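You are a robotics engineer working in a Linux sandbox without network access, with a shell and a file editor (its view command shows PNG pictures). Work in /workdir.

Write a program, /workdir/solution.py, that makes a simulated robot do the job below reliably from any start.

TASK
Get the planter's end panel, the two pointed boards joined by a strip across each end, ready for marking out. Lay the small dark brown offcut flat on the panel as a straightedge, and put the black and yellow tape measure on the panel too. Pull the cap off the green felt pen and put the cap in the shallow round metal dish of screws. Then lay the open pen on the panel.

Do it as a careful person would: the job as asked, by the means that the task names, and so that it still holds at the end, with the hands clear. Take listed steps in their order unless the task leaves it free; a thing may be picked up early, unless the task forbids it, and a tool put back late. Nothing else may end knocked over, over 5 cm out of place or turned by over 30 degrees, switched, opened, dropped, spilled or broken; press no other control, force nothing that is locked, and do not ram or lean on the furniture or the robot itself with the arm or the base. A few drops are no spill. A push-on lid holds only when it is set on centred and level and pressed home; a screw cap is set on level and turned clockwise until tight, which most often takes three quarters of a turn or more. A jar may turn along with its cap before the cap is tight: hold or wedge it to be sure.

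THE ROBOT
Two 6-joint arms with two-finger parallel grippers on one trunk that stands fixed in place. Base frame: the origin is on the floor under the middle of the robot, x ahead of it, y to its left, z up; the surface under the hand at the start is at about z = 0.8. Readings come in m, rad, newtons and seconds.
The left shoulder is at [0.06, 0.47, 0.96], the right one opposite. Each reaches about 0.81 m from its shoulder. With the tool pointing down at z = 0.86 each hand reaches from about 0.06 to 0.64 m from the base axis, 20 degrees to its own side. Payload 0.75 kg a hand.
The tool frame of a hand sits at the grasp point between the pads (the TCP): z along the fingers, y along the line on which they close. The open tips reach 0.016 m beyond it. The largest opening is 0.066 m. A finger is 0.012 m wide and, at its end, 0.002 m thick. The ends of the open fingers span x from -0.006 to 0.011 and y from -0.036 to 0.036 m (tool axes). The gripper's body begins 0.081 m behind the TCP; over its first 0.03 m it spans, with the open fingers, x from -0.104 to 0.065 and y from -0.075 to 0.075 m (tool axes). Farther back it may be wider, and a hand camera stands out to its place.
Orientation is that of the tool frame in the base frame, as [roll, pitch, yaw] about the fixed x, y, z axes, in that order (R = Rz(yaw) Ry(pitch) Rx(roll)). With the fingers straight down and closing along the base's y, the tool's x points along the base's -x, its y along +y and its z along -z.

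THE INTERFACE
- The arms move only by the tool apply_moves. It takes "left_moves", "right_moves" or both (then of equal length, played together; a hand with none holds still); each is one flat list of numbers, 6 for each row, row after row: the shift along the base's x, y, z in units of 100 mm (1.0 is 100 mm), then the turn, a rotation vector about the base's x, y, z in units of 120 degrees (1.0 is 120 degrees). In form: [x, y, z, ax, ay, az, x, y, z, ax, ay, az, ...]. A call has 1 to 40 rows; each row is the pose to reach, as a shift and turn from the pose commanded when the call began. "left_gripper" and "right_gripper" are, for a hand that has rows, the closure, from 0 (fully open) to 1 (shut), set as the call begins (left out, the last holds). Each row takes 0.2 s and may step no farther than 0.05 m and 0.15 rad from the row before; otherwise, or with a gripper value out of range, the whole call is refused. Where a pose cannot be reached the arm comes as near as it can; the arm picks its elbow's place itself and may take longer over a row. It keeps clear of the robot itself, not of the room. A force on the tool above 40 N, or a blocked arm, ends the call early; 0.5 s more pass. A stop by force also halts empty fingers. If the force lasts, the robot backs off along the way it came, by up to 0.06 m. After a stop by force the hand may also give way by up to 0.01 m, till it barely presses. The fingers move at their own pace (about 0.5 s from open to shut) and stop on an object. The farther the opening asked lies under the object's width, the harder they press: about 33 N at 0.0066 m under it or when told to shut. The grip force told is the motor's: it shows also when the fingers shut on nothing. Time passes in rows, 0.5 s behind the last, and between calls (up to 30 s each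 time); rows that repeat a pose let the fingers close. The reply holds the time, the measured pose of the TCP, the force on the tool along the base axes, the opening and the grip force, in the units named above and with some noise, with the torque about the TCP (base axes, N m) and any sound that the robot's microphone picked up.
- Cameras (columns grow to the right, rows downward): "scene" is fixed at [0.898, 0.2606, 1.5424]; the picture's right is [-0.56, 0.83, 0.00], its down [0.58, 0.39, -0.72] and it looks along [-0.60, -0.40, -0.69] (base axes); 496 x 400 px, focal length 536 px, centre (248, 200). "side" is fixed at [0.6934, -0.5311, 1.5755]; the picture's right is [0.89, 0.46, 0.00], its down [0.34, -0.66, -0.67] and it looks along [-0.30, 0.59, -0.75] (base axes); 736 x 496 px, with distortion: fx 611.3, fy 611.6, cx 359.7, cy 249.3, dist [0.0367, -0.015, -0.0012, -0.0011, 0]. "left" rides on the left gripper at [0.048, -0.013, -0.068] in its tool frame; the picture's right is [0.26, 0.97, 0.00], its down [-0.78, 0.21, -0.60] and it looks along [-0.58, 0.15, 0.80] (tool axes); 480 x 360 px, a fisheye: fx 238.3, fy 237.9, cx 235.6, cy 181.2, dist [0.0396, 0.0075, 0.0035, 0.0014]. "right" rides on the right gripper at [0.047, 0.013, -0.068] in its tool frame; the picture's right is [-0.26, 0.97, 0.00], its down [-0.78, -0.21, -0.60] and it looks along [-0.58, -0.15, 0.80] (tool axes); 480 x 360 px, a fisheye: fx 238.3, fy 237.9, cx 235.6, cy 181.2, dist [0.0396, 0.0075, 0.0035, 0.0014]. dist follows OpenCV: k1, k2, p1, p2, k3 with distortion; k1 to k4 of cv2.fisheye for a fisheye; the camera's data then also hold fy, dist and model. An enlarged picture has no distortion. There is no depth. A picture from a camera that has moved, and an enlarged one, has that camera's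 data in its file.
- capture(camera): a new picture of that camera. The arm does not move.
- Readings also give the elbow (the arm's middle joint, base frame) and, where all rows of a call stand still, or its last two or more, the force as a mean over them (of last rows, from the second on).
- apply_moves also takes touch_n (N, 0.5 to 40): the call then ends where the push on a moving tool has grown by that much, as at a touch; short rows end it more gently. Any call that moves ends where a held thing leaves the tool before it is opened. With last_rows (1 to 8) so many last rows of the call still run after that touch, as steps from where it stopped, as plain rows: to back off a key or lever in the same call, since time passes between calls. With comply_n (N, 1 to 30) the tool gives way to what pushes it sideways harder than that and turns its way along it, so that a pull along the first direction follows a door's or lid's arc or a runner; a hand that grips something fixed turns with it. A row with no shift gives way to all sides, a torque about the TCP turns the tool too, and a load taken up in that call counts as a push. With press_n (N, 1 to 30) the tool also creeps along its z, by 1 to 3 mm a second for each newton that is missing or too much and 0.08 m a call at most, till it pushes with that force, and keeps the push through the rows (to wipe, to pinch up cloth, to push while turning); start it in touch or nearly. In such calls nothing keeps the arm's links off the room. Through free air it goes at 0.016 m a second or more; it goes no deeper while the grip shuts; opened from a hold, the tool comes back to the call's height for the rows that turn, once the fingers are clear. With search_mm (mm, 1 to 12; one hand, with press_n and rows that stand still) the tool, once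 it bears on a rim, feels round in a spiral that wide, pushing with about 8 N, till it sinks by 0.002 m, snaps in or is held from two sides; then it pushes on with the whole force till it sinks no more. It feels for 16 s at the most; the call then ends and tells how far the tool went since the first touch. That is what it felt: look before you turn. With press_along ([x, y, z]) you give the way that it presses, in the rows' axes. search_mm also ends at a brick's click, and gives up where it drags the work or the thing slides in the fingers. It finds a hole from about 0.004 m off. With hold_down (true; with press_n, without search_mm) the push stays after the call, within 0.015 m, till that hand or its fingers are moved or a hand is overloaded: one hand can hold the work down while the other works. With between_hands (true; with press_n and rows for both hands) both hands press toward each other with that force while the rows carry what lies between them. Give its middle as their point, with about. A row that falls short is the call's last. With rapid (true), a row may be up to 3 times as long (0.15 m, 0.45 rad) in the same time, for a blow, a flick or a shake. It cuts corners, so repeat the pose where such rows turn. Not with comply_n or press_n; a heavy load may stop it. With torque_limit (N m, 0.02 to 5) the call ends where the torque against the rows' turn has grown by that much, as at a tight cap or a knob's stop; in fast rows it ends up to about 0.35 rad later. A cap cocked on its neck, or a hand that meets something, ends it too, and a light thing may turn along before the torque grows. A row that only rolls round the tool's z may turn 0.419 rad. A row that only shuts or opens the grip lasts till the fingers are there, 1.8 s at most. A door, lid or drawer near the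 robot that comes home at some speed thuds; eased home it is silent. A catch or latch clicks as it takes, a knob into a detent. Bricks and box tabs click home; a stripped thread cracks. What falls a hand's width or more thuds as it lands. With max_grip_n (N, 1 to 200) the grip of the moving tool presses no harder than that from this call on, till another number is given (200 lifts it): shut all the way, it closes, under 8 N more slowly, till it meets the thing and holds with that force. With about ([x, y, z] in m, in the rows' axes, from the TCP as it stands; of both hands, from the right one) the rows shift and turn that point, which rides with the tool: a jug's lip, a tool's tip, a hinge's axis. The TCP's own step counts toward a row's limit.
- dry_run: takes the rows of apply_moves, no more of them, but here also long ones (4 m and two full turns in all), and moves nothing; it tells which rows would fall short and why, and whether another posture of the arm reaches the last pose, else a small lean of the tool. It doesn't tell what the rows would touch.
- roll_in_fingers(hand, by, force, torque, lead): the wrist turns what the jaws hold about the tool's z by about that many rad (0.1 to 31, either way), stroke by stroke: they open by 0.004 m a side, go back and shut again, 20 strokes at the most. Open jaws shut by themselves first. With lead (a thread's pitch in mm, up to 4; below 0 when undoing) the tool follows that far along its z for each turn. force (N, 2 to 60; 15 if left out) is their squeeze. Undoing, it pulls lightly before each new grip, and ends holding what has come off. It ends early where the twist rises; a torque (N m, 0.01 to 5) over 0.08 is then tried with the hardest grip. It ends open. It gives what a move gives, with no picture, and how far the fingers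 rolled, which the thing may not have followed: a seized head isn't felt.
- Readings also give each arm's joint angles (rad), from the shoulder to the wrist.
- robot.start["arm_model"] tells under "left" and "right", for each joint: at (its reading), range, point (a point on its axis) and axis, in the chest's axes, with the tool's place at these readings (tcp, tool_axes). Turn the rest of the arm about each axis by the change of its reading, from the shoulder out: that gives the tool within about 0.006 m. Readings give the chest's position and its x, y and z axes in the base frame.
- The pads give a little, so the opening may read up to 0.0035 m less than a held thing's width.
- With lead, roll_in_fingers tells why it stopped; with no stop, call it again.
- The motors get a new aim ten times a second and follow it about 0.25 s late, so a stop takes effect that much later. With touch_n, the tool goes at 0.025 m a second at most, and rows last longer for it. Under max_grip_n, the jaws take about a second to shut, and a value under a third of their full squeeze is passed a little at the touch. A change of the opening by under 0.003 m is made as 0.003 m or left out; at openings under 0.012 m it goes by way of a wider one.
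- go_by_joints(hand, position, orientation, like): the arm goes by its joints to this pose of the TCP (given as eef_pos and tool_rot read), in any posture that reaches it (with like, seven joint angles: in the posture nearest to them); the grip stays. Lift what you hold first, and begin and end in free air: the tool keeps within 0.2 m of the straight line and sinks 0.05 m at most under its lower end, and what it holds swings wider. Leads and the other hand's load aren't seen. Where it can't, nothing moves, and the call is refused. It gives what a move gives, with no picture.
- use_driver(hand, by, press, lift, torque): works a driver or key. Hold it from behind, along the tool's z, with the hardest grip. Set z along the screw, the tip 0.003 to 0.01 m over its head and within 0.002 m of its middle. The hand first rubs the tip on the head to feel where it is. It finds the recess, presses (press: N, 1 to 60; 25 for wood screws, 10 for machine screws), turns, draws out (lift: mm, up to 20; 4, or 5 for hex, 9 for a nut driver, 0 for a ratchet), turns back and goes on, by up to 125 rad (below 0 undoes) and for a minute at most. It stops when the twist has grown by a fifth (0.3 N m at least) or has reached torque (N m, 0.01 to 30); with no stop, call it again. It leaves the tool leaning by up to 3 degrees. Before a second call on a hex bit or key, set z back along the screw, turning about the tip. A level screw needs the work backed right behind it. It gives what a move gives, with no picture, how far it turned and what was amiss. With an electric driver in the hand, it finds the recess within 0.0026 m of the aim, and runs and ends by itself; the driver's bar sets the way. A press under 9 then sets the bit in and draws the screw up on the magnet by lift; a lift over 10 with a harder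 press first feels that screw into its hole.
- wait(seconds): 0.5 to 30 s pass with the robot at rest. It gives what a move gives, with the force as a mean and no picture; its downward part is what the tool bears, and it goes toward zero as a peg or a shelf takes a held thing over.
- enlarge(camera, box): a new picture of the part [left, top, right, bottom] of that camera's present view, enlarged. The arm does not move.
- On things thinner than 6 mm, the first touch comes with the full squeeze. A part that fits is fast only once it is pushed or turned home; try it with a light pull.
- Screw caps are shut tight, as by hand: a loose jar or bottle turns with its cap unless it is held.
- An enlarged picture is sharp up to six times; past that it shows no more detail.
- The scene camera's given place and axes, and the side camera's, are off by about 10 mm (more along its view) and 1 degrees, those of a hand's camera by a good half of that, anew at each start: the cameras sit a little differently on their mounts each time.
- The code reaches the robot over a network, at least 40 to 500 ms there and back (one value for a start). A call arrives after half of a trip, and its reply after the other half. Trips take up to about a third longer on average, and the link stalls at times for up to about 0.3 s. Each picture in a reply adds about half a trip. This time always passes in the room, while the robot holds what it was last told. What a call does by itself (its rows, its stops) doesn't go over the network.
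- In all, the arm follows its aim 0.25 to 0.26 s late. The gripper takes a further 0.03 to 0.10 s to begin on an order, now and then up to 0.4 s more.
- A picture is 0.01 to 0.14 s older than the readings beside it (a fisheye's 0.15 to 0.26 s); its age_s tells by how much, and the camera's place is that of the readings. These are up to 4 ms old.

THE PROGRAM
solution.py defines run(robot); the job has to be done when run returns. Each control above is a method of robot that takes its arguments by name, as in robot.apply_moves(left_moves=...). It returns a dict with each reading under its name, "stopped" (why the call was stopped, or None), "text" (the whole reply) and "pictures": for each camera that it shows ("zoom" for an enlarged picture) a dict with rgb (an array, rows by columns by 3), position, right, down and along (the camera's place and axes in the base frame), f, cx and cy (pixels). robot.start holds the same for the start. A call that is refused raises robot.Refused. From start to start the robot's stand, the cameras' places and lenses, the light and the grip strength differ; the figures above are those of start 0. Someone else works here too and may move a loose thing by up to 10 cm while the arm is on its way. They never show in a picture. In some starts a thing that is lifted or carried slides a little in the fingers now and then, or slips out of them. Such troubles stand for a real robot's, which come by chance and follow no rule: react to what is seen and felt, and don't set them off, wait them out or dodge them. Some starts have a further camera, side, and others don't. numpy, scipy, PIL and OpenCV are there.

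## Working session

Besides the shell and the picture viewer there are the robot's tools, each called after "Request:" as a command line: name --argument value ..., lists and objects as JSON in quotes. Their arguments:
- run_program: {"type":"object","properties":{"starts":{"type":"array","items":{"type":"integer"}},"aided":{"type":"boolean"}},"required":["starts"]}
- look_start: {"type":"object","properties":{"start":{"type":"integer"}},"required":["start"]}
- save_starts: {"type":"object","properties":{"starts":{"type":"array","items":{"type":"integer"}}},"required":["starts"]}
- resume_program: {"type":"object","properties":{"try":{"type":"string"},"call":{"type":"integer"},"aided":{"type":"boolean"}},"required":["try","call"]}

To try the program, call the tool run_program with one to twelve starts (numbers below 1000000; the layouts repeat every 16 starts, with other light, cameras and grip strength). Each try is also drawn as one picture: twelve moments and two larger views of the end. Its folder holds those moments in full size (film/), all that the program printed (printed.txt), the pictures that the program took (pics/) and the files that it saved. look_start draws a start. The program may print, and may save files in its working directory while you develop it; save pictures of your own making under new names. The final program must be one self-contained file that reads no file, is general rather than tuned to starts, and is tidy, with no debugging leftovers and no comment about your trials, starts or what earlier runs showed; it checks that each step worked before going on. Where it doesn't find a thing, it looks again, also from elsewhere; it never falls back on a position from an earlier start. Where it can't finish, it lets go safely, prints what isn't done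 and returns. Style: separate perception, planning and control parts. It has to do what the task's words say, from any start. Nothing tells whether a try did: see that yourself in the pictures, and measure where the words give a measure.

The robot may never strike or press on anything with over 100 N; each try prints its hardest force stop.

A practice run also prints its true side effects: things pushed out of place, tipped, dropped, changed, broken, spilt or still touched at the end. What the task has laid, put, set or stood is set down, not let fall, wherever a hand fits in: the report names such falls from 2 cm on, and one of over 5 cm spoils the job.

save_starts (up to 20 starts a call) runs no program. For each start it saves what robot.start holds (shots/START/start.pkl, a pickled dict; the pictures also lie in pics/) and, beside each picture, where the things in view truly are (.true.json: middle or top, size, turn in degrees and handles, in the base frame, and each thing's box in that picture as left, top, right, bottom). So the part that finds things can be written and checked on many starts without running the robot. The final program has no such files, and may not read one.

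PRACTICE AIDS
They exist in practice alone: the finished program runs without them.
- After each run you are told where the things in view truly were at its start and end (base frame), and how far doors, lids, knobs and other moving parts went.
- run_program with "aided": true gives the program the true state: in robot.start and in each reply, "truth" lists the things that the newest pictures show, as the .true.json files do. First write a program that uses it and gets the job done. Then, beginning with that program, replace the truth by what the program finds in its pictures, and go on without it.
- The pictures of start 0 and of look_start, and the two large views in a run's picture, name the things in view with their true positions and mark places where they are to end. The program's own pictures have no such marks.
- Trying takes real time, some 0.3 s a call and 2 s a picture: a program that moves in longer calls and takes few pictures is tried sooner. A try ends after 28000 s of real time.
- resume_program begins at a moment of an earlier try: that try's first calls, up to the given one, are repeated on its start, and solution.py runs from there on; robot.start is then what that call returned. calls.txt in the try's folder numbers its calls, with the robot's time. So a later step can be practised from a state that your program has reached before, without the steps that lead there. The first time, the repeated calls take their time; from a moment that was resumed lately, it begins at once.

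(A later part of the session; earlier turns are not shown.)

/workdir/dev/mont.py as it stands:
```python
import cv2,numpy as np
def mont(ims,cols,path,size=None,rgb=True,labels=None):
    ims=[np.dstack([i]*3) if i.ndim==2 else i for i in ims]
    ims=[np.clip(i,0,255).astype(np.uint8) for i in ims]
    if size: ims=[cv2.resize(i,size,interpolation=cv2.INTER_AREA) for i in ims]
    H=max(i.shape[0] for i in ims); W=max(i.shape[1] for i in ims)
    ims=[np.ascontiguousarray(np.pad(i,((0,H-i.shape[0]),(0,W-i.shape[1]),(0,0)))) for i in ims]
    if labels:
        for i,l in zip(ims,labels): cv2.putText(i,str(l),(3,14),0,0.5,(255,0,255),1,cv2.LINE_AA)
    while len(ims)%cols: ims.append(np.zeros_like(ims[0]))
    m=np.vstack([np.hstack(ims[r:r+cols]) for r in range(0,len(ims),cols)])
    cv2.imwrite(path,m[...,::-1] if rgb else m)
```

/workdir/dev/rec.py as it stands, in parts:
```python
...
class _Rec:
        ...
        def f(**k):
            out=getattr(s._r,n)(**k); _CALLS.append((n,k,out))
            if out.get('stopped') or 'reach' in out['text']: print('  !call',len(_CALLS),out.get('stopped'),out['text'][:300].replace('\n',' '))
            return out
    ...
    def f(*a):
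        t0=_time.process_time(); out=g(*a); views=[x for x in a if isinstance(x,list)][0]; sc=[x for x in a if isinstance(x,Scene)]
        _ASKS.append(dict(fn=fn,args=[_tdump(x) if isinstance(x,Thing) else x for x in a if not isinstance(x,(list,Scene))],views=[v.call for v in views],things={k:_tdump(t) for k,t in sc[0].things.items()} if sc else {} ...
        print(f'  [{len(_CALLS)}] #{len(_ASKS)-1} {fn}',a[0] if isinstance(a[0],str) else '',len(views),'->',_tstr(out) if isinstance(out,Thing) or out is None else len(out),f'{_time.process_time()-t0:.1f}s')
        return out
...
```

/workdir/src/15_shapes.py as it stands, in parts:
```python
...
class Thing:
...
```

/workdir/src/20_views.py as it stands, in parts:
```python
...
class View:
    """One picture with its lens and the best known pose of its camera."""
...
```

Request:
run_program --starts '[1,2,3,4,6,7,8,9]' --aided true

```text
start 1: the program ran to its end; ended at 374 s after 260 calls; force stops 0; side effects: none; picture: runs/009_start1/film.png
truly, at the start (base frame, m): dark offcut middle [0.55, 0.15, 0.81], turned -90.0 degrees; planter end panel middle [0.57, -0.02, 0.819], turned 0.0 degrees; tape measure middle [0.49, -0.2, 0.827], turned 0.0 degrees; felt pen middle [0.37, 0.192, 0.804], turned -91.0 degrees; tape lock middle [0.528, -0.2, 0.833], slid to -0.0 (shut 0.0, open 0.008); tape hook middle [0.5, -0.2, 0.806], slid to -0.0 (shut 0.0, open 0.056); pen cap middle [0.311, 0.192, 0.805], turned -91.0 degrees
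truly, at the end (base frame, m): dark offcut middle [0.498, 0.029, 0.829], turned 0.0 degrees; planter end panel middle [0.57, -0.02, 0.819], turned 0.0 degrees; tape measure middle [0.579, -0.087, 0.845], turned 0.0 degrees; felt pen middle [0.518, -0.043, 0.822], turned 91.0 degrees; wood screw middle [0.515, 0.3, 0.807], turned 151.0 degrees; wood screw middle [0.506, 0.299, 0.807], turned -12.0 degrees; pen cap middle [0.519, 0.294, 0.812], turned -38.0 degrees; wood screw middle [0.523, 0.298, 0.807], turned -167.0 degrees; wood screw middle [0.536, 0.3, 0.807], turned 168.0 degrees; screw dish middle [0.53, 0.299, 0.808], turned -90.0 degrees; wood screw middle [0.543, 0.299, 0.807], turned -12.0 degrees; wood screw middle [0.555, 0.3, 0.807], turned 168.0 degrees
truly, parts that move: tape lock slides from 0 (shut) to 8 (open) mm: -0 at the start, -0 to -0 on the way, -0 at the end; tape hook slides from 0 (shut) to 56 (open) mm: -0 at the start, -0 to -0 on the way, -0 at the end; brown screw box left flap turns from 0 (shut) to 110 (open) degrees: 6 at the start, 6 to 6 on the way, 6 at the end; brown screw box lock tab turns from -89 (shut) to 110 (open) degrees: 22 at the start, 22 to 22 on the way, 22 at the end; brown screw box lid turns from 0 (shut) to 170 (open) degrees: 177.2 at the start, 177.2 to 177.2 on the way, 177.2 at the end; brown screw box right flap turns from 0 (shut) to 110 (open) degrees: 14 at the start, 14 to 14 on the way, 14 at the end

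start 2: the program ran to its end; ended at 259 s after 169 calls; force stops 0; side effects: pen/cap is still touched; picture: runs/009_start2/film.png
truly, at the start (base frame, m): dark offcut middle [0.5, 0.15, 0.81], turned -90.0 degrees; planter end panel middle [0.52, -0.02, 0.819], turned 0.0 degrees; tape measure middle [0.44, -0.2, 0.827], turned 0.0 degrees; felt pen middle [0.32, 0.192, 0.804], turned -91.0 degrees; tape lock middle [0.478, -0.2, 0.833], slid to -0.0 (shut 0.0, open 0.008); tape hook middle [0.45, -0.2, 0.806], slid to -0.0 (shut 0.0, open 0.056); pen cap middle [0.261, 0.192, 0.805], turned -91.0 degrees
truly, at the end (base frame, m): dark offcut middle [0.45, 0.033, 0.829], turned 0.0 degrees; planter end panel middle [0.52, -0.021, 0.819], turned 0.0 degrees; tape measure middle [0.528, -0.083, 0.845], turned 0.0 degrees; felt pen middle [0.361, 0.159, 0.832], turned -135.0 degrees; pen cap middle [0.319, 0.2, 0.832], turned -135.0 degrees; wood screw middle [0.455, 0.299, 0.807], turned -12.0 degrees; wood screw middle [0.474, 0.299, 0.807], turned -12.0 degrees; wood screw middle [0.467, 0.301, 0.807], turned 168.0 degrees; screw dish middle [0.48, 0.3, 0.808], turned -90.0 degrees; wood screw middle [0.493, 0.299, 0.807], turned -12.0 degrees; wood screw middle [0.486, 0.301, 0.807], turned 168.0 degrees; wood screw middle [0.505, 0.301, 0.807], turned 168.0 degrees; brown screw box left flap middle [0.648, 0.214, 0.91], turned to 6.0 degrees (shut 0.0, open 110.0); tape hook middle [0.537, -0.083, 0.825], slid to -0.0 (shut 0.0, open 0.056); wood chip middle [0.619, 0.417, 0.801], turned 25.0 degrees; tape lock middle [0.566, -0.083, 0.852], slid to -0.0 (shut 0.0, open 0.008)
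truly, parts that move: tape lock slides from 0 (shut) to 8 (open) mm: -0 at the start, -0 to -0 on the way, -0 at the end; tape hook slides from 0 (shut) to 56 (open) mm: -0 at the start, -0 to -0 on the way, -0 at the end; brown screw box left flap turns from 0 (shut) to 110 (open) degrees: 6 at the start, 6 to 6 on the way, 6 at the end; brown screw box lid turns from 0 (shut) to 170 (open) degrees: 177.2 at the start, 177.2 to 177.2 on the way, 177.2 at the end; brown screw box lock tab turns from -89 (shut) to 110 (open) degrees: 22 at the start, 22 to 22 on the way, 22 at the end; brown screw box right flap turns from 0 (shut) to 110 (open) degrees: 14 at the start, 14 to 14 on the way, 14 at the end
time_s: 258.4 left_eef_pos: [0.3103, 0.1938, 0.8453] left_tool_rot: [3.133, 0.593, 2.319] left_ft_force: [-7.4, 7.5, 2.9] left_ft_torque: [-0.07, -0.05, -0.09] left_width: 0.0092 left_grip_force: 32.6 left_joint angles: [0.846, 0.086, 0.0, 2.428, -0.579, 0.044, 0.599] left_elbow: [0.116, 0.406, 1.25
^^^^^^^^^^^^^^^^^^^^
  File "solution.py", line 818, in play
    self.state = self.robot.apply_moves(**{hand + "_moves": np.ravel(rows).tolist()}, **options)
                 ~~~~~~~~~~~~~~~~~~~~~~^^^^^^^^^^^^^^^^^^^^^^^^^^^^^^^^^^^^^^^^^^^^^^^^^^^^^^^^^
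  File "solution.py", line 1230, in f
    out=getattr(s._r,n)(**k); _CALLS.append((n,k,out))
           ~~~~~~~~~~~~^^
Refused: row 5 steps farther than a row can; nothing moved

start 3: the program ran to its end; ended at 411 s after 250 calls; force stops 0; side effects: none; picture: runs/009_start3/film.png
truly, at the start (base frame, m): dark offcut middle [0.5, 0.1, 0.81], turned -90.0 degrees; planter end panel middle [0.52, -0.07, 0.819], turned 0.0 degrees; tape measure middle [0.44, -0.25, 0.827], turned 0.0 degrees; felt pen middle [0.32, 0.142, 0.804], turned -91.0 degrees; pen cap middle [0.261, 0.142, 0.805], turned -91.0 degrees; wood screw middle [0.455, 0.249, 0.807], turned -12.0 degrees; wood screw middle [0.474, 0.249, 0.807], turned -12.0 degrees; wood screw middle [0.467, 0.251, 0.807], turned 168.0 degrees; screw dish middle [0.48, 0.25, 0.808], turned -90.0 degrees; wood screw middle [0.493, 0.249, 0.807], turned -12.0 degrees; wood screw middle [0.486, 0.251, 0.807], turned 168.0 degrees; wood screw middle [0.505, 0.251, 0.807], turned 168.0 degrees; tape lock middle [0.478, -0.25, 0.833], slid to -0.0 (shut 0.0, open 0.008); brown screw box left flap middle [0.648, 0.164, 0.91], turned to 6.0 degrees (shut 0.0, open 110.0); brown screw box lock tab middle [0.703, 0.112, 0.912], turned to 22.0 degrees (shut -89.0, open 110.0); brown screw box middle [0.713, 0.142, 0.854], turned -18.0 degrees
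truly, at the end (base frame, m): dark offcut middle [0.451, -0.016, 0.829], turned -1.0 degrees; planter end panel middle [0.52, -0.07, 0.819], turned 0.0 degrees; tape measure middle [0.53, -0.131, 0.845], turned 0.0 degrees; felt pen middle [0.464, -0.073, 0.822], turned 91.0 degrees; pen cap middle [0.486, 0.272, 0.813], turned -126.0 degrees; wood screw middle [0.467, 0.252, 0.807], turned 167.0 degrees; wood screw middle [0.455, 0.25, 0.807], turned -13.0 degrees; started screw middle [0.62, -0.604, 0.845], turned -90.0 degrees; wood screw middle [0.474, 0.25, 0.807], turned -13.0 degrees; screw dish middle [0.48, 0.251, 0.808], turned -90.0 degrees; wood screw middle [0.504, 0.251, 0.807], turned 167.0 degrees; wood screw middle [0.488, 0.237, 0.807], turned -4.0 degrees; wood screw middle [0.497, 0.249, 0.807], turned -23.0 degrees; short batten middle [0.663, -0.604, 0.827], turned 0.0 degrees
truly, parts that move: tape lock slides from 0 (shut) to 8 (open) mm: -0 at the start, -0 to -0 on the way, -0 at the end; brown screw box left flap turns from 0 (shut) to 110 (open) degrees: 6 at the start, 6 to 6 on the way, 6 at the end; brown screw box lock tab turns from -89 (shut) to 110 (open) degrees: 22 at the start, 22 to 22 on the way, 22 at the end; brown screw box lid turns from 0 (shut) to 170 (open) degrees: 177.2 at the start, 177.2 to 177.2 on the way, 177.2 at the end; brown screw box right flap turns from 0 (shut) to 110 (open) degrees: 14 at the start, 14 to 14 on the way, 14 at the end; tape hook slides from 0 (shut) to 56 (open) mm: -0 at the start, -0 to -0 on the way, -0 at the end

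start 4: the program ran to its end; ended at 401 s after 256 calls; force stops 0; side effects: none; picture: runs/009_start4/film.png
truly, at the start (base frame, m): dark offcut middle [0.55, 0.15, 0.81], turned -90.0 degrees; planter end panel middle [0.57, -0.02, 0.819], turned 0.0 degrees; tape measure middle [0.49, -0.2, 0.827], turned 0.0 degrees; felt pen middle [0.37, 0.192, 0.804], turned -91.0 degrees; pen cap middle [0.311, 0.192, 0.805], turned -91.0 degrees; tape lock middle [0.528, -0.2, 0.833], slid to -0.0 (shut 0.0, open 0.008); wood screw middle [0.505, 0.299, 0.807], turned -12.0 degrees; wood screw middle [0.517, 0.301, 0.807], turned 168.0 degrees; wood screw middle [0.524, 0.299, 0.807], turned -12.0 degrees; screw dish middle [0.53, 0.3, 0.808], turned -90.0 degrees; wood screw middle [0.536, 0.301, 0.807], turned 168.0 degrees; wood screw middle [0.543, 0.299, 0.807], turned -12.0 degrees; wood screw middle [0.555, 0.301, 0.807], turned 168.0 degrees; brown screw box left flap middle [0.698, 0.214, 0.91], turned to 6.0 degrees (shut 0.0, open 110.0); brown screw box lock tab middle [0.753, 0.163, 0.912], turned to 22.0 degrees (shut -89.0, open 110.0); brown screw box lid middle [0.788, 0.27, 0.913], turned to 177.2 degrees (shut 0.0, open 170.0)
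truly, at the end (base frame, m): dark offcut middle [0.5, 0.033, 0.829], turned 0.0 degrees; planter end panel middle [0.571, -0.021, 0.819], turned 0.0 degrees; tape measure middle [0.577, -0.08, 0.845], turned 0.0 degrees; felt pen middle [0.514, -0.038, 0.822], turned 89.0 degrees; wood screw middle [0.516, 0.3, 0.807], turned 168.0 degrees; wood screw middle [0.504, 0.299, 0.807], turned -12.0 degrees; pen cap middle [0.535, 0.318, 0.813], turned -122.0 degrees; wood screw middle [0.523, 0.299, 0.807], turned -12.0 degrees; screw dish middle [0.529, 0.299, 0.808], turned -90.0 degrees; wood screw middle [0.539, 0.296, 0.807], turned 155.0 degrees; wood screw middle [0.554, 0.3, 0.807], turned 167.0 degrees; wood screw middle [0.546, 0.298, 0.807], turned -25.0 degrees; started screw middle [0.67, -0.553, 0.845], turned -90.0 degrees
truly, parts that move: tape lock slides from 0 (shut) to 8 (open) mm: -0 at the start, -0 to -0 on the way, -0 at the end; brown screw box left flap turns from 0 (shut) to 110 (open) degrees: 6 at the start, 6 to 6 on the way, 6 at the end; brown screw box lock tab turns from -89 (shut) to 110 (open) degrees: 22 at the start, 22 to 22 on the way, 22 at the end; brown screw box lid turns from 0 (shut) to 170 (open) degrees: 177.2 at the start, 177.2 to 177.2 on the way, 177.2 at the end; tape hook slides from 0 (shut) to 56 (open) mm: -0 at the start, -0 to -0 on the way, -0 at the end; brown screw box right flap turns from 0 (shut) to 110 (open) degrees: 14 at the start, 14 to 14 on the way, 14 at the end

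start 6: the program ran to its end; ended at 362 s after 256 calls; force stops 0; side effects: none; picture: runs/009_start6/film.png
truly, at the start (base frame, m): dark offcut middle [0.5, 0.1, 0.81], turned -90.0 degrees; planter end panel middle [0.52, -0.07, 0.819], turned 0.0 degrees; tape measure middle [0.44, -0.25, 0.827], turned 0.0 degrees; felt pen middle [0.32, 0.142, 0.804], turned -91.0 degrees; pen cap middle [0.261, 0.142, 0.805], turned -91.0 degrees; tape lock middle [0.478, -0.25, 0.833], slid to -0.0 (shut 0.0, open 0.008); wood screw middle [0.455, 0.249, 0.807], turned -12.0 degrees; tape hook middle [0.45, -0.25, 0.806], slid to -0.0 (shut 0.0, open 0.056); wood screw middle [0.474, 0.249, 0.807], turned -12.0 degrees; wood screw middle [0.467, 0.251, 0.807], turned 168.0 degrees; screw dish middle [0.48, 0.25, 0.808], turned -90.0 degrees; wood screw middle [0.493, 0.249, 0.807], turned -12.0 degrees; wood screw middle [0.486, 0.251, 0.807], turned 168.0 degrees; brown screw box left flap middle [0.648, 0.164, 0.91], turned to 6.0 degrees (shut 0.0, open 110.0); brown screw box lock tab middle [0.703, 0.113, 0.912], turned to 22.0 degrees (shut -89.0, open 110.0)
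truly, at the end (base frame, m): dark offcut middle [0.447, -0.016, 0.829], turned -1.0 degrees; planter end panel middle [0.521, -0.071, 0.819], turned 0.0 degrees; tape measure middle [0.529, -0.135, 0.845], turned 1.0 degrees; felt pen middle [0.461, -0.077, 0.822], turned 90.0 degrees; wood screw middle [0.446, 0.253, 0.807], turned 3.0 degrees; pen cap middle [0.46, 0.248, 0.809], turned -178.0 degrees; wood screw middle [0.469, 0.25, 0.807], turned 162.0 degrees; wood screw middle [0.485, 0.251, 0.807], turned 168.0 degrees; screw dish middle [0.479, 0.25, 0.808], turned -90.0 degrees; wood screw middle [0.479, 0.249, 0.807], turned -29.0 degrees; wood screw middle [0.504, 0.251, 0.807], turned 168.0 degrees; wood screw middle [0.492, 0.249, 0.807], turned -12.0 degrees; short batten middle [0.663, -0.603, 0.827], turned 0.0 degrees
truly, parts that move: tape lock slides from 0 (shut) to 8 (open) mm: -0 at the start, -0 to -0 on the way, -0 at the end; tape hook slides from 0 (shut) to 56 (open) mm: -0 at the start, -0 to -0 on the way, -0 at the end; brown screw box left flap turns from 0 (shut) to 110 (open) degrees: 6 at the start, 6 to 6 on the way, 6 at the end; brown screw box lock tab turns from -89 (shut) to 110 (open) degrees: 22 at the start, 22 to 22 on the way, 22 at the end; brown screw box lid turns from 0 (shut) to 170 (open) degrees: 177.2 at the start, 177.2 to 177.2 on the way, 177.2 at the end; brown screw box right flap turns from 0 (shut) to 110 (open) degrees: 14 at the start, 14 to 14 on the way, 14 at the end

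start 7: the program ran to its end; ended at 387 s after 252 calls; force stops 0; side effects: none; picture: runs/009_start7/film.png
truly, at the start (base frame, m): dark offcut middle [0.55, 0.15, 0.81], turned -90.0 degrees; planter end panel middle [0.57, -0.02, 0.819], turned 0.0 degrees; tape measure middle [0.49, -0.2, 0.827], turned 0.0 degrees; felt pen middle [0.37, 0.192, 0.804], turned -91.0 degrees; tape lock middle [0.528, -0.2, 0.833], slid to -0.0 (shut 0.0, open 0.008); pen cap middle [0.311, 0.192, 0.805], turned -91.0 degrees; wood screw middle [0.505, 0.299, 0.807], turned -12.0 degrees; wood screw middle [0.524, 0.299, 0.807], turned -12.0 degrees; wood screw middle [0.517, 0.301, 0.807], turned 168.0 degrees; screw dish middle [0.53, 0.3, 0.808], turned -90.0 degrees; wood screw middle [0.543, 0.299, 0.807], turned -12.0 degrees; wood screw middle [0.536, 0.301, 0.807], turned 168.0 degrees; wood screw middle [0.555, 0.301, 0.807], turned 168.0 degrees
truly, at the end (base frame, m): dark offcut middle [0.505, 0.033, 0.829], turned 0.0 degrees; planter end panel middle [0.57, -0.021, 0.819], turned 0.0 degrees; tape measure middle [0.579, -0.083, 0.845], turned 0.0 degrees; felt pen middle [0.516, -0.033, 0.822], turned 92.0 degrees; pen cap middle [0.532, 0.322, 0.809], turned -89.0 degrees; wood screw middle [0.516, 0.3, 0.807], turned 168.0 degrees; wood screw middle [0.505, 0.298, 0.807], turned -12.0 degrees; wood screw middle [0.523, 0.298, 0.807], turned -12.0 degrees; screw dish middle [0.529, 0.298, 0.808], turned -90.0 degrees; wood screw middle [0.535, 0.294, 0.807], turned 168.0 degrees; wood screw middle [0.542, 0.298, 0.807], turned -12.0 degrees; wood screw middle [0.554, 0.3, 0.807], turned 168.0 degrees
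truly, parts that move: tape lock slides from 0 (shut) to 8 (open) mm: -0 at the start, -0 to -0 on the way, -0 at the end; brown screw box left flap turns from 0 (shut) to 110 (open) degrees: 6 at the start, 6 to 6 on the way, 6 at the end; brown screw box lock tab turns from -89 (shut) to 110 (open) degrees: 22 at the start, 22 to 22 on the way, 22 at the end; brown screw box lid turns from 0 (shut) to 170 (open) degrees: 177.2 at the start, 177.2 to 177.2 on the way, 177.2 at the end; tape hook slides from 0 (shut) to 56 (open) mm: -0 at the start, -0 to -0 on the way, -0 at the end; brown screw box right flap turns from 0 (shut) to 110 (open) degrees: 14 at the start, 14 to 14 on the way, 14 at the end

start 8: the program ran to its end; ended at 11129 s after 7674 calls; force stops 0; side effects: screw was pushed out of place; picture: runs/009_start8/film.png
truly, at the start (base frame, m): dark offcut middle [0.5, 0.15, 0.81], turned -90.0 degrees; planter end panel middle [0.52, -0.02, 0.819], turned 0.0 degrees; tape measure middle [0.44, -0.2, 0.827], turned 0.0 degrees; felt pen middle [0.32, 0.192, 0.804], turned -91.0 degrees; tape lock middle [0.478, -0.2, 0.833], slid to -0.0 (shut 0.0, open 0.008); tape hook middle [0.45, -0.2, 0.806], slid to -0.0 (shut 0.0, open 0.056); pen cap middle [0.261, 0.192, 0.805], turned -91.0 degrees; wood screw middle [0.455, 0.299, 0.807], turned -12.0 degrees; wood screw middle [0.474, 0.299, 0.807], turned -12.0 degrees; wood screw middle [0.467, 0.301, 0.807], turned 168.0 degrees; screw dish middle [0.48, 0.3, 0.808], turned -90.0 degrees; wood screw middle [0.493, 0.299, 0.807], turned -12.0 degrees; wood screw middle [0.486, 0.301, 0.807], turned 168.0 degrees; wood screw middle [0.505, 0.301, 0.807], turned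 168.0 degrees; brown screw box left flap middle [0.648, 0.214, 0.91], turned to 6.0 degrees (shut 0.0, open 110.0)
truly, at the end (base frame, m): dark offcut middle [0.421, -0.076, 0.829], turned 59.0 degrees; planter end panel middle [0.53, -0.007, 0.819], turned 2.0 degrees; tape measure middle [0.537, -0.085, 0.845], turned 2.0 degrees; felt pen middle [0.477, -0.029, 0.822], turned -108.0 degrees; pen cap middle [0.478, 0.321, 0.809], turned 92.0 degrees; wood screw middle [0.467, 0.299, 0.807], turned 168.0 degrees; wood screw middle [0.455, 0.299, 0.807], turned -12.0 degrees; wood screw middle [0.486, 0.3, 0.807], turned 169.0 degrees; screw dish middle [0.48, 0.3, 0.808], turned -90.0 degrees; wood screw middle [0.504, 0.301, 0.807], turned 168.0 degrees; wood screw middle [0.493, 0.299, 0.807], turned -12.0 degrees; wood screw middle [0.483, 0.285, 0.807], turned -142.0 degrees; wood chip middle [0.619, 0.417, 0.801], turned 25.0 degrees; short batten middle [0.663, -0.553, 0.827], turned 0.0 degrees; pointed picket middle [0.619, -0.716, 0.809], turned -90.0 degrees
truly, parts that move: tape lock slides from 0 (shut) to 8 (open) mm: -0 at the start, -0 to -0 on the way, -0 at the end; tape hook slides from 0 (shut) to 56 (open) mm: -0 at the start, -0 to -0 on the way, -0 at the end; brown screw box left flap turns from 0 (shut) to 110 (open) degrees: 6 at the start, 6 to 6 on the way, 6 at the end; brown screw box lid turns from 0 (shut) to 170 (open) degrees: 177.2 at the start, 177.2 to 177.2 on the way, 177.2 at the end; brown screw box lock tab turns from -89 (shut) to 110 (open) degrees: 22 at the start, 22 to 22 on the way, 22 at the end; brown screw box right flap turns from 0 (shut) to 110 (open) degrees: 14 at the start, 14 to 14 on the way, 14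 at the end
time_s: 402.4 left_eef_pos: [0.303, 0.4931, 1.0537] left_tool_rot: [-3.088, 0.035, -3.077] left_ft_force: [3.5, 0.5, -1.8] left_mean force: [4.45, 0.18, -1.53] left_ft_torque: [0.05, -0.09, 0.01] left_width: 0.066 left_grip_force: 0.1 left_joint angles: [-0.14, -0.401, 0.0, 1.993, 0.056, 1.518, -0.0
time_s: 2830.2 left_eef_pos: [0.3017, 0.4931, 1.0568] left_tool_rot: [-3.089, 0.045, -3.079] left_ft_force: [0.2, -0.3, 0.1] left_mean force: [0.31, -0.06, 0.14] left_ft_torque: [0.01, 0.0, 0.02] left_width: 0.066 left_grip_force: 0.0 left_joint angles: [-0.141, -0.41, 0.0, 1.991, 0.056, 1.522, -0.0
time_s: 6691.3 left_eef_pos: [0.3017, 0.4931, 1.0568] left_tool_rot: [-3.089, 0.045, -3.079] left_ft_force: [0.4, 0.1, 0.1] left_mean force: [0.07, -0.2, -0.39] left_ft_torque: [-0.03, 0.02, 0.04] left_width: 0.066 left_grip_force: 0.2 left_joint angles: [-0.141, -0.41, 0.0, 1.991, 0.056, 1.522, -0.

start 9: the program ran to its end; ended at 415 s after 259 calls; force stops 0; side effects: none; picture: runs/009_start9/film.png
truly, at the start (base frame, m): dark offcut middle [0.5, 0.1, 0.81], turned -90.0 degrees; planter end panel middle [0.52, -0.07, 0.819], turned 0.0 degrees; tape measure middle [0.44, -0.25, 0.827], turned 0.0 degrees; felt pen middle [0.32, 0.142, 0.804], turned -91.0 degrees; tape lock middle [0.478, -0.25, 0.833], slid to -0.0 (shut 0.0, open 0.008); tape hook middle [0.45, -0.25, 0.806], slid to -0.0 (shut 0.0, open 0.056); pen cap middle [0.261, 0.142, 0.805], turned -91.0 degrees; wood chip middle [0.628, -0.222, 0.801], turned -30.0 degrees; wood screw middle [0.455, 0.249, 0.807], turned -12.0 degrees; wood screw middle [0.474, 0.249, 0.807], turned -12.0 degrees; wood screw middle [0.467, 0.251, 0.807], turned 168.0 degrees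; screw dish middle [0.48, 0.25, 0.808], turned -90.0 degrees; wood screw middle [0.493, 0.249, 0.807], turned -12.0 degrees; wood screw middle [0.486, 0.251, 0.807], turned 168.0 degrees; wood screw middle [0.505, 0.251, 0.807], turned 168.0 degrees; brown screw box left flap middle [0.648, 0.164, 0.91], turned to 6.0 degrees (shut 0.0, open 110.0)
truly, at the end (base frame, m): dark offcut middle [0.448, -0.02, 0.829], turned 0.0 degrees; planter end panel middle [0.521, -0.071, 0.819], turned 0.0 degrees; tape measure middle [0.528, -0.135, 0.845], turned 0.0 degrees; felt pen middle [0.464, -0.077, 0.822], turned 90.0 degrees; pen cap middle [0.475, 0.271, 0.809], turned -86.0 degrees; wood screw middle [0.464, 0.248, 0.807], turned 179.0 degrees; wood screw middle [0.455, 0.249, 0.807], turned -12.0 degrees; wood screw middle [0.486, 0.25, 0.807], turned 171.0 degrees; screw dish middle [0.479, 0.249, 0.808], turned -89.0 degrees; wood screw middle [0.504, 0.251, 0.807], turned 168.0 degrees; wood screw middle [0.481, 0.244, 0.807], turned -155.0 degrees; wood screw middle [0.492, 0.249, 0.807], turned -12.0 degrees; short batten middle [0.663, -0.604, 0.827], turned 0.0 degrees
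truly, parts that move: tape lock slides from 0 (shut) to 8 (open) mm: -0 at the start, -0 to -0 on the way, -0 at the end; tape hook slides from 0 (shut) to 56 (open) mm: -0 at the start, -0 to -0 on the way, -0 at the end; brown screw box left flap turns from 0 (shut) to 110 (open) degrees: 6 at the start, 6 to 6 on the way, 6 at the end; brown screw box lock tab turns from -89 (shut) to 110 (open) degrees: 22 at the start, 22 to 22 on the way, 22 at the end; brown screw box lid turns from 0 (shut) to 170 (open) degrees: 177.2 at the start, 177.2 to 177.2 on the way, 177.2 at the end; brown screw box right flap turns from 0 (shut) to 110 (open) degrees: 14 at the start, 14 to 14 on the way, 14 at the end
```

```bash
cd /workdir; f(){ cut -c1-150 | sed 's/  */ /g; s/F=\[[^,]*,[^,]*,/Fz=[/'; }; grep -v "^\[.*\] \(move\|grip\)" runs/009_start8/log.txt | head -48 | f; echo; tail -n 32 runs/009_start2/log.txt | head -6 | cut -c1-400; for s in 1 3 4 6 7 9; do grep -A4 "confirm dish" runs/009_start$s/log.txt | grep lower | f; done; ls -la runs/009_start*/rec.pkl
```

```text
 [52] #0 find panel 14 -> PANEL [520. -20. 800.] yaw 0.0 tilt 0 0.0s
 [52] #1 find dish 14 -> DISH [480. 300. 800.] yaw 0.0 tilt 0 0.0s
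 [52] #2 find offcut 14 -> OFFCUT [500. 150. 810.] yaw -90.0 tilt 0 0.0s
 [52] #3 find tape 14 -> TAPE_STANDING [ 440. -200. 827.] yaw 0.0 tilt 0 0.0s
 [52] #4 find pen 14 -> PEN [314. 192. 804.] yaw 0.0 tilt 0 0.0s
 [52] #5 find_clutter 14 -> 1 0.0s
 [59] #6 confirm offcut 3 -> OFFCUT [500. 150. 810.] yaw -90.0 tilt 0 0.0s
[65] lower left [500. 150. 819.] yaw -90 lean 25 miss [ 0. -0.1 -0.9] 0.3deg n=5 Fz=[ 9.5] w=0.066 t=139.8
 [67] #7 confirm offcut 1 -> OFFCUT [500. 150. 810.] yaw -90.0 tilt 0 0.0s
 [77] #8 confirm panel 3 -> PANEL [520. -20. 800.] yaw 0.0 tilt 0 0.0s
[85] lower left [452. 33. 841.] yaw 0 lean 25 miss [ 0.8 -0.9 2.5] 0.3deg n=8 Fz=[ 9.5] w=0.049 t=168.7
 [99] #9 find offcut 4 -> OFFCUT [448. 30. 829.] yaw -1.0 tilt 0 0.0s
 [106] #10 confirm tape 3 -> TAPE_STANDING [ 440. -200. 827.] yaw 0.0 tilt 0 0.0s
[112] lower right [ 439. -200. 835.] yaw -0 lean 30 miss [-1. -0.3 -0.7] 0.3deg n=5 Fz=[ 6.6] w=0.0561 t=215.6
 [114] #11 confirm tape 1 -> TAPE_STANDING [ 440. -200. 827.] yaw 0.0 tilt 0 0.0s
 [124] #12 confirm panel 3 -> PANEL [520. -20. 800.] yaw 0.0 tilt 0 0.0s
[130] lower right [527. -81. 853.] yaw 0 lean 31 miss [ 1.6 2.2 -0.7] 0.9deg n=6 Fz=[ 9.5] w=0.0335 t=239.6
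 [143] #13 find tape 4 -> TAPE_STANDING [529. -85. 845.] yaw 0.0 tilt 0 0.0s
 [152] #14 find_screws 4 -> 91 0.0s
 [157] #15 confirm pen 3 -> PEN [314. 192. 804.] yaw 0.0 tilt 0 0.0s
[163] lower left [258. 193. 814.] yaw -0 lean 32 miss [-0.7 0.9 -3.1] 0.4deg n=5 Fz=[ 4.9] w=0.0319 t=297.3
 [165] #16 confirm pen 1 -> PEN [314. 192. 804.] yaw 0.0 tilt 0 0.0s
 [182] #17 confirm_held 4 -> PEN [412. 137. 842.1] yaw -90.0 tilt 1 0.0s
 [193] #18 confirm dish 3 -> DISH [480. 300. 800.] yaw 0.0 tilt 0 0.0s
[200] lower left [473. 323. 825.] yaw -0 lean 33 miss [ 0.3 -0.3 0.4] 0.2deg n=7 Fz=[ 5.1] w=0.0093 t=357.7
 [213] #19 find cap 4 -> CAP [478. 321. 809.] yaw -178.0 tilt 0 0.0s
 [221] #20 confirm panel 3 -> PANEL [520. -20. 800.] yaw 0.0 tilt 0 0.0s
[225] lower right [430. -25. 857.] yaw -0 lean 34 miss [ 1.1 1.5 20.8] 0.7deg n=4 Fz=[ 15.0] w=0.0074 t=400.2
 !call 226 None time_s: 402.4 left_eef_pos: [0.303, 0.4931, 1.0537] left_tool_rot: [-3.088, 0.035, -3.077] left_ft_force: [3.5, 0.5, -1.8] left_mean 
 [238] #21 find open pen 4 -> BARREL [470. -30. 843.] yaw 180.0 tilt 0 0.0s
 [244] #22 confirm open pen 3 -> BARREL [470. -30. 843.] yaw 180.0 tilt 0 0.0s
[253] lower right [471. -29. 857.] yaw 0 lean 35 miss [0.9 0.6 2.7] 0.3deg n=8 Fz=[ 10.9] w=0.0295 t=444.7
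 [255] #23 confirm open pen 1 -> BARREL [470. -30. 843.] yaw 180.0 tilt 0 0.0s
 [263] #24 confirm panel 3 -> PANEL [520. -21. 800.] yaw 0.0 tilt 0 0.0s
[269] lower right [466. -37. 857.] yaw -0 lean 36 miss [ 1.5 1.3 19.7] 0.7deg n=6 Fz=[ 11.3] w=0.0074 t=464.2
 [282] #25 find open pen 4 -> BARREL [465. -42. 843.] yaw 180.0 tilt 0 0.0s
 [288] #26 confirm open pen 3 -> BARREL [465. -42. 843.] yaw 180.0 tilt 0 0.0s
[294] lower right [467. -41. 857.] yaw 0 lean 35 miss [1.8 1.2 2.9] 0.5deg n=5 Fz=[ 11.5] w=0.0301 t=503.4
 [296] #27 confirm open pen 1 -> BARREL [465. -41. 843.] yaw 180.0 tilt 0 0.0s
 [305] #28 confirm panel 3 -> PANEL [520. -20. 800.] yaw 0.0 tilt 0 0.0s
[309] lower right [468. -37. 856.] yaw -0 lean 36 miss [ 2.2 1.6 19.1] 0.8deg n=4 Fz=[ 13.5] w=0.0074 t=521.8
 [322] #29 find open pen 4 -> BARREL [466. -42. 843.] yaw 180.0 tilt 0 0.0s
 [328] #30 confirm open pen 3 -> BARREL [466. -42. 843.] yaw 180.0 tilt 0 0.0s
[336] lower right [467. -41. 857.] yaw 0 lean 35 miss [1. 0.5 2.7] 0.2deg n=7 Fz=[ 12.0] w=0.0301 t=564.3
 [338] #31 confirm open pen 1 -> BARREL [467. -42. 843.] yaw 180.0 tilt 0 0.0s
 [347] #32 confirm panel 3 -> PANEL [521. -20. 800.] yaw 0.0 tilt 0 0.0s
[350] lower right [468. -36. 857.] yaw -0 lean 36 miss [ 2.4 1.9 19.7] 1.0deg n=3 Fz=[ 12.6] w=0.0074 t=581.6
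 [363] #33 find open pen 4 -> BARREL [467. -43. 843.] yaw 180.0 tilt 0 0.0s

  File "solution.py", line 1187, in run
    Job(robot).work()
    ~~~~~~~~~~~~~~~^^
  File "solution.py", line 1176, in work
    if self.advance():
       ~~~~~~~~~~~~^^
[213] lower left [519. 306. 827.] yaw -90 lean 33 miss [1.2 0.1 5.6] 0.3deg n=7 Fz=[ 10.5] w=0.0091 t=310.0
[210] lower left [485. 273. 825.] yaw -20 lean 33 miss [ 1. -0.7 3.1] 0.5deg n=8 Fz=[ 10.4] w=0.0092 t=346.2
[213] lower left [535. 324. 824.] yaw -20 lean 33 miss [0.9 0.3 1.8] 0.5deg n=8 Fz=[ 10.8] w=0.0092 t=336.0
[213] lower left [469. 257. 824.] yaw -90 lean 33 miss [ 1.4 -0.6 3.1] 0.5deg n=9 Fz=[ 12.4] w=0.0093 t=303.9
[211] lower left [529. 323. 823.] yaw 0 lean 33 miss [ 0.8 -0.1 0.9] 0.2deg n=8 Fz=[ 10.0] w=0.0092 t=325.8
[215] lower left [474. 273. 824.] yaw -0 lean 32 miss [ 0.4 -0.8 -0.3] 0.3deg n=7 Fz=[ 5.8] w=0.0091 t=346.8
-rw-r--r-- 1 agent agent   44589022 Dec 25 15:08 runs/009_start1/rec.pkl
-rw-r--r-- 1 agent agent   29729955 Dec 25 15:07 runs/009_start2/rec.pkl
-rw-r--r-- 1 agent agent   41226404 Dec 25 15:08 runs/009_start3/rec.pkl
-rw-r--r-- 1 agent agent   44573587 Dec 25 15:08 runs/009_start4/rec.pkl
-rw-r--r-- 1 agent agent   42366621 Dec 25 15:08 runs/009_start6/rec.pkl
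-rw-r--r-- 1 agent agent   44545749 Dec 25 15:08 runs/009_start7/rec.pkl
-rw-r--r-- 1 agent agent 1429453150 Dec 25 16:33 runs/009_start8/rec.pkl
-rw-r--r-- 1 agent agent   44594359 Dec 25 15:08 runs/009_start9/rec.pkl
```

```bash
cd /workdir; rm runs/009_start8/rec.pkl; cd runs/009_start8; ls pics | awk -F_ '$1>300' | sed 's/^/pics\//' | xargs rm; sed -n '219,228p' calls.txt | cut -c1-250; cd ../..; cat > dev/lib.py <<'E'
import sys,pickle,time,glob,json
sys.path.insert(0,'/workdir/dev')
for _f in sorted(glob.glob('/workdir/src/[0-9]*.py')): exec(compile(open(_f).read(),_f,'exec'))
from mont import mont
np.set_printoptions(suppress=True,linewidth=200,precision=1)
def undict(d):
    v=View.__new__(View); v.__dict__.update(d); return v
def load(run):
    D=pickle.load(open(f'/workdir/runs/{run}/rec.pkl','rb')); D['views']={k:undict(v) for k,v in D['views'].items()}; return D
def thing(t): return None if t is None else Thing(globals()[t[0]],t[1])
E
cd dev; python - <<'E'
from lib import *
D=load('009_start2')
for n,k,r in D['calls'][-2:]: print(n,{a:(np.round(np.reshape(b,(-1,6)),2) if 'moves' in a else b) for a,b in k.items()}); print(r['text'][560:])
for s in (1,2,3,4,6,7,9):
    D=load(f'009_start{s}'); last={}
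    for i,(n,k,r) in enumerate(D['calls']):
        for t in r.get('truth',[]):
            if t['name'] in('planter end panel','screw dish','dark offcut','tape measure','felt pen') and 'centre' in t:
                c=np.array(t['centre'])
                if t['name'] in last and np.linalg.norm(c-last[t['name']])>0.004 and c[2]<0.83 and abs(c[2]-last[t['name']][2])<0.003: print(s,i,t['name'],last[t['name']]*1000,c*1000)
                last[t['name']]=c
import cv2
fs=sorted(glob.glob('/workdir/runs/009_start8/pics/*.png'),key=lambda f:int(f.split('/')[-1].split('_')[0])); fs=[f for f in fs if 185<int(f.split('/')[-1].split('_')[0])<240]
mont([cv2.imread(f)[...,::-1] for f in fs],5,'/tmp/a.png',size=(320,240),labels=[f.split('/')[-1] for f in fs])
E
```

```text
219 393.5 s capture
220 394.0 s enlarge
221 394.5 s enlarge
222 396.2 s apply_moves
223 397.5 s apply_moves
224 398.8 s apply_moves
225 400.2 s apply_moves
226 402.4 s apply_moves
227 404.5 s apply_moves
228 405.8 s apply_moves
apply_moves {'left_moves': array([[ 0. , -0. ,  0.1, -0. , -0. ,  0. ],
       [ 0. , -0. ,  0.2, -0. , -0. ,  0. ],
       [ 0. , -0. ,  0.3, -0. , -0. ,  0. ],
       [ 0. , -0. ,  0.3, -0. , -0. ,  0. ],
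       [ 0. , -0. ,  0.3, -0. , -0. ,  0. ]])}
, -0.126]
right_elbow: [-0.0028, -0.4619, 1.2589]
left joints allow a turn about the tool's z of: [5.061, -1.047]
chest position: [0.0001, 0.0001, 0.9599]
chest axes: [[1.0, 0.0, 0.0], [0.0, 1.0, 0.0], [0.0, 0.0, 1.0]]
apply_moves {'left_moves': array([[ 0. ,  0.1, -0. ,  0. ,  0. , -0. ],
       [ 0.1,  0.1, -0. ,  0. , -0. , -0.1],
       [ 0.1,  0.1, -0. ,  0. , -0. , -0.1],
       [ 0.2,  0.1, -0. ,  0. , -0. , -0.1],
       [ 0.2,  0.1,  0. ,  0. , -0. , -0.1],
       [ 0.3,  0.1,  0. ,  0. , -0. , -0.2],
       [ 0.3,  0.1,  0. ,  0. , -0. , -0.2],
       [ 0.4,  0.1,  0. ,  0. , -0. , -0.3],
       [ 0.5,  0.2,  0.1,  0. , -0. , -0.3],
       [ 0.6,  0.2,  0. ,  0. , -0. , -0.4],
       [ 0.7,  0.2,  0. ,  0. , -0. , -0.4],
       [ 0.8,  0.3,  0. ,  0. , -0. , -0.5],
       [ 0.9,  0.3,  0.1,  0. , -0. , -0.5],
       [ 1. ,  0.3,  0.1,  0. , -0. , -0.6],
       [ 1.1,  0.3,  0.1,  0. , -0. , -0.6],
       [ 1.1,  0.4,  0.1,  0. , -0. , -0.7],
       [ 1.2,  0.4,  0.1,  0. , -0. , -0.7],
       [ 1.2,  0.4,  0.1,  0. , -0. , -0.7],
       [ 1.2,  0.4,  0.1,  0. , -0. , -0.7]])}
0.4, -0.2]
right_ft_torque: [-0.02, 0.0, 0.0]
right_width: 0.0661
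right_grip_force: 0.0
right_joint angles: [-0.12, -0.405, 0.0, 2.019, -0.016, 1.529, -0.126]
right_elbow: [-0.0028, -0.4619, 1.2589]
left joints allow a turn about the tool's z of: [3.665, -3.142]
chest position: [0.0001, 0.0001, 0.9599]
chest axes: [[1.0, 0.0, 0.0], [0.0, 1.0, 0.0], [0.0, 0.0, 1.0]]
9 67 dark offcut [500. 100. 810.] [495. 100. 811.]
```

View /tmp/a.png

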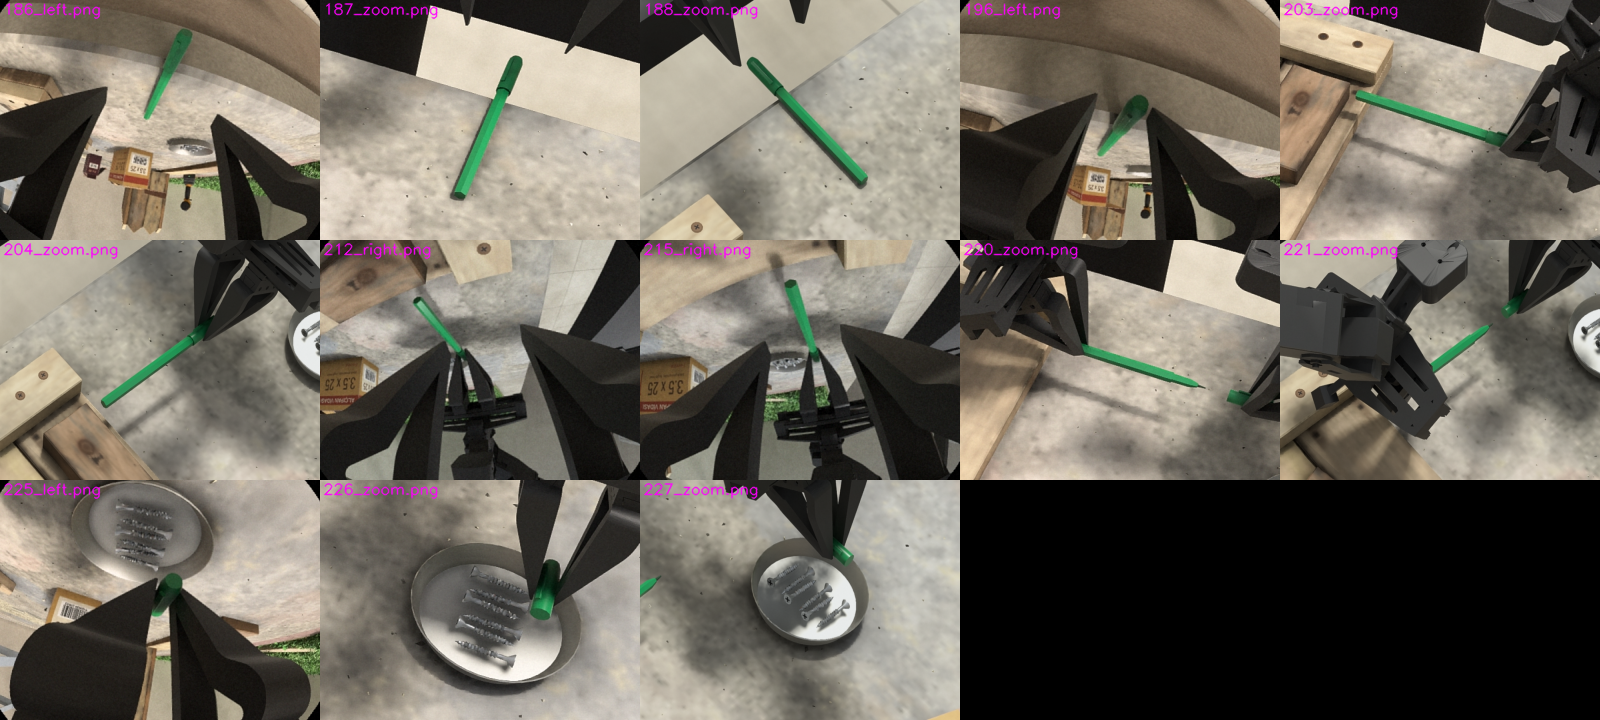

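```bash
cd /workdir/dev; python - <<'E'
from lib import *
fs=sorted(glob.glob('/workdir/runs/009_start8/pics/*.png'),key=lambda f:int(f.split('/')[-1].split('_')[0])); fs=[f for f in fs if 252<int(f.split('/')[-1].split('_')[0])<292][:10]
mont([cv2.imread(f)[...,::-1] for f in fs],5,'/tmp/a.png',size=(320,240),labels=[f.split('/')[-1] for f in fs])
E
sed -n '/#19 find cap/,/#21 find/p' ../runs/009_start8/log.txt | cut -c1-150 | sed 's/  */ /g; s/F=\[[^,]*,[^,]*,/Fz=[/'; sed -n '/#15 confirm pen/,/Trace/p' ../runs/009_start2/log.txt | cut -c1-450 | sed 's/  */ /g; s/F=\[[^,]*,[^,]*,/Fz=[/' | tail -4
```

```text
 [213] #19 find cap 4 -> CAP [478. 321. 809.] yaw -178.0 tilt 0 0.0s
[214] move left [ 302. 500. 1050.] yaw -0 lean 0 miss [ 1.7 -0.4 0.4] 0.3deg n=1 Fz=[ -8.2] w=0.066 t=383.6
[215] move right [412. 96. 865.] yaw 90 lean 34 miss [-0.1 -0.7 -3.1] 0.2deg n=1 Fz=[ -7.9] w=0.0074 t=385.3
[217] move right [429. -25. 865.] yaw 0 lean 33 miss [ 0.1 1.7 -0.5] 0.2deg n=2 Fz=[ 0.9] w=0.0074 t=391.4
 [221] #20 confirm panel 3 -> PANEL [520. -20. 800.] yaw 0.0 tilt 0 0.0s
[222] move right [429. -25. 857.] yaw -0 lean 33 miss [0.4 1.6 1.2] 0.4deg n=1 Fz=[ 7.3] w=0.0074 t=396.2
[225] lower right [430. -25. 857.] yaw -0 lean 34 miss [ 1.1 1.5 20.8] 0.7deg n=4 Fz=[ 15.0] w=0.0074 t=400.2
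 !call 226 None time_s: 402.4 left_eef_pos: [0.303, 0.4931, 1.0537] left_tool_rot: [-3.088, 0.035, -3.077] left_ft_force: [3.5, 0.5, -1.8] left_mean 
[226] grip right [431. -24. 857.] yaw -0 lean 34 n=1 Fz=[ 2.4] w=0.0174 t=402.4
[228] move right [430. -26. 879.] yaw 0 lean 34 miss [-0.7 -2.2 1.2] 0.3deg n=2 Fz=[ -1.3] w=0.0174 t=405.8
[229] move right [429. -28. 913.] yaw 0 lean 34 miss [-0.6 -1.5 -1. ] 0.4deg n=1 Fz=[ -8.6] w=0.0174 t=407.8
[230] move right [416. -50. 922.] yaw 13 lean 11 miss [ 1.2 -0.5 5.2] 0.7deg n=1 Fz=[ -4.0] w=0.0174 t=410.4
[231] grip right [416. -49. 922.] yaw 13 lean 11 n=1 Fz=[ 2.5] w=0.0657 t=412.4
[234] move right [471. -81. 918.] yaw 83 lean 10 miss [ 0.4 -0.4 1.5] 1.1deg n=1 Fz=[ -3.7] w=0.0657 t=418.7
 [238] #21 find open pen 4 -> BARREL [470. -30. 843.] yaw 180.0 tilt 0 0.0s
[166] grip left [258. 190. 813.] yaw 0 lean 32 n=1 Fz=[ 4.7] w=0.0092 t=253.2
[167] move left [257. 193. 833.] yaw 0 lean 31 miss [-0.9 3.2 -2.6] 0.7deg n=1 Fz=[ -9.6] w=0.0092 t=254.9
 !call 168 None time_s: 258.4 left_eef_pos: [0.3103, 0.1938, 0.8453] left_tool_rot: [3.133, 0.593, 2.319] left_ft_force: [-7.4, 7.5, 2.9] left_ft_torque: [-0.07, -0.05, -0.09] left_width: 0.0092 left_grip_force: 32.6 left_joint angles: [0.846, 0.086, 0.0, 2.428, -0.579, 0.044, 0.599] left_elbow: [0.116, 0.406, 1.25
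Traceback (most recent call last):
```

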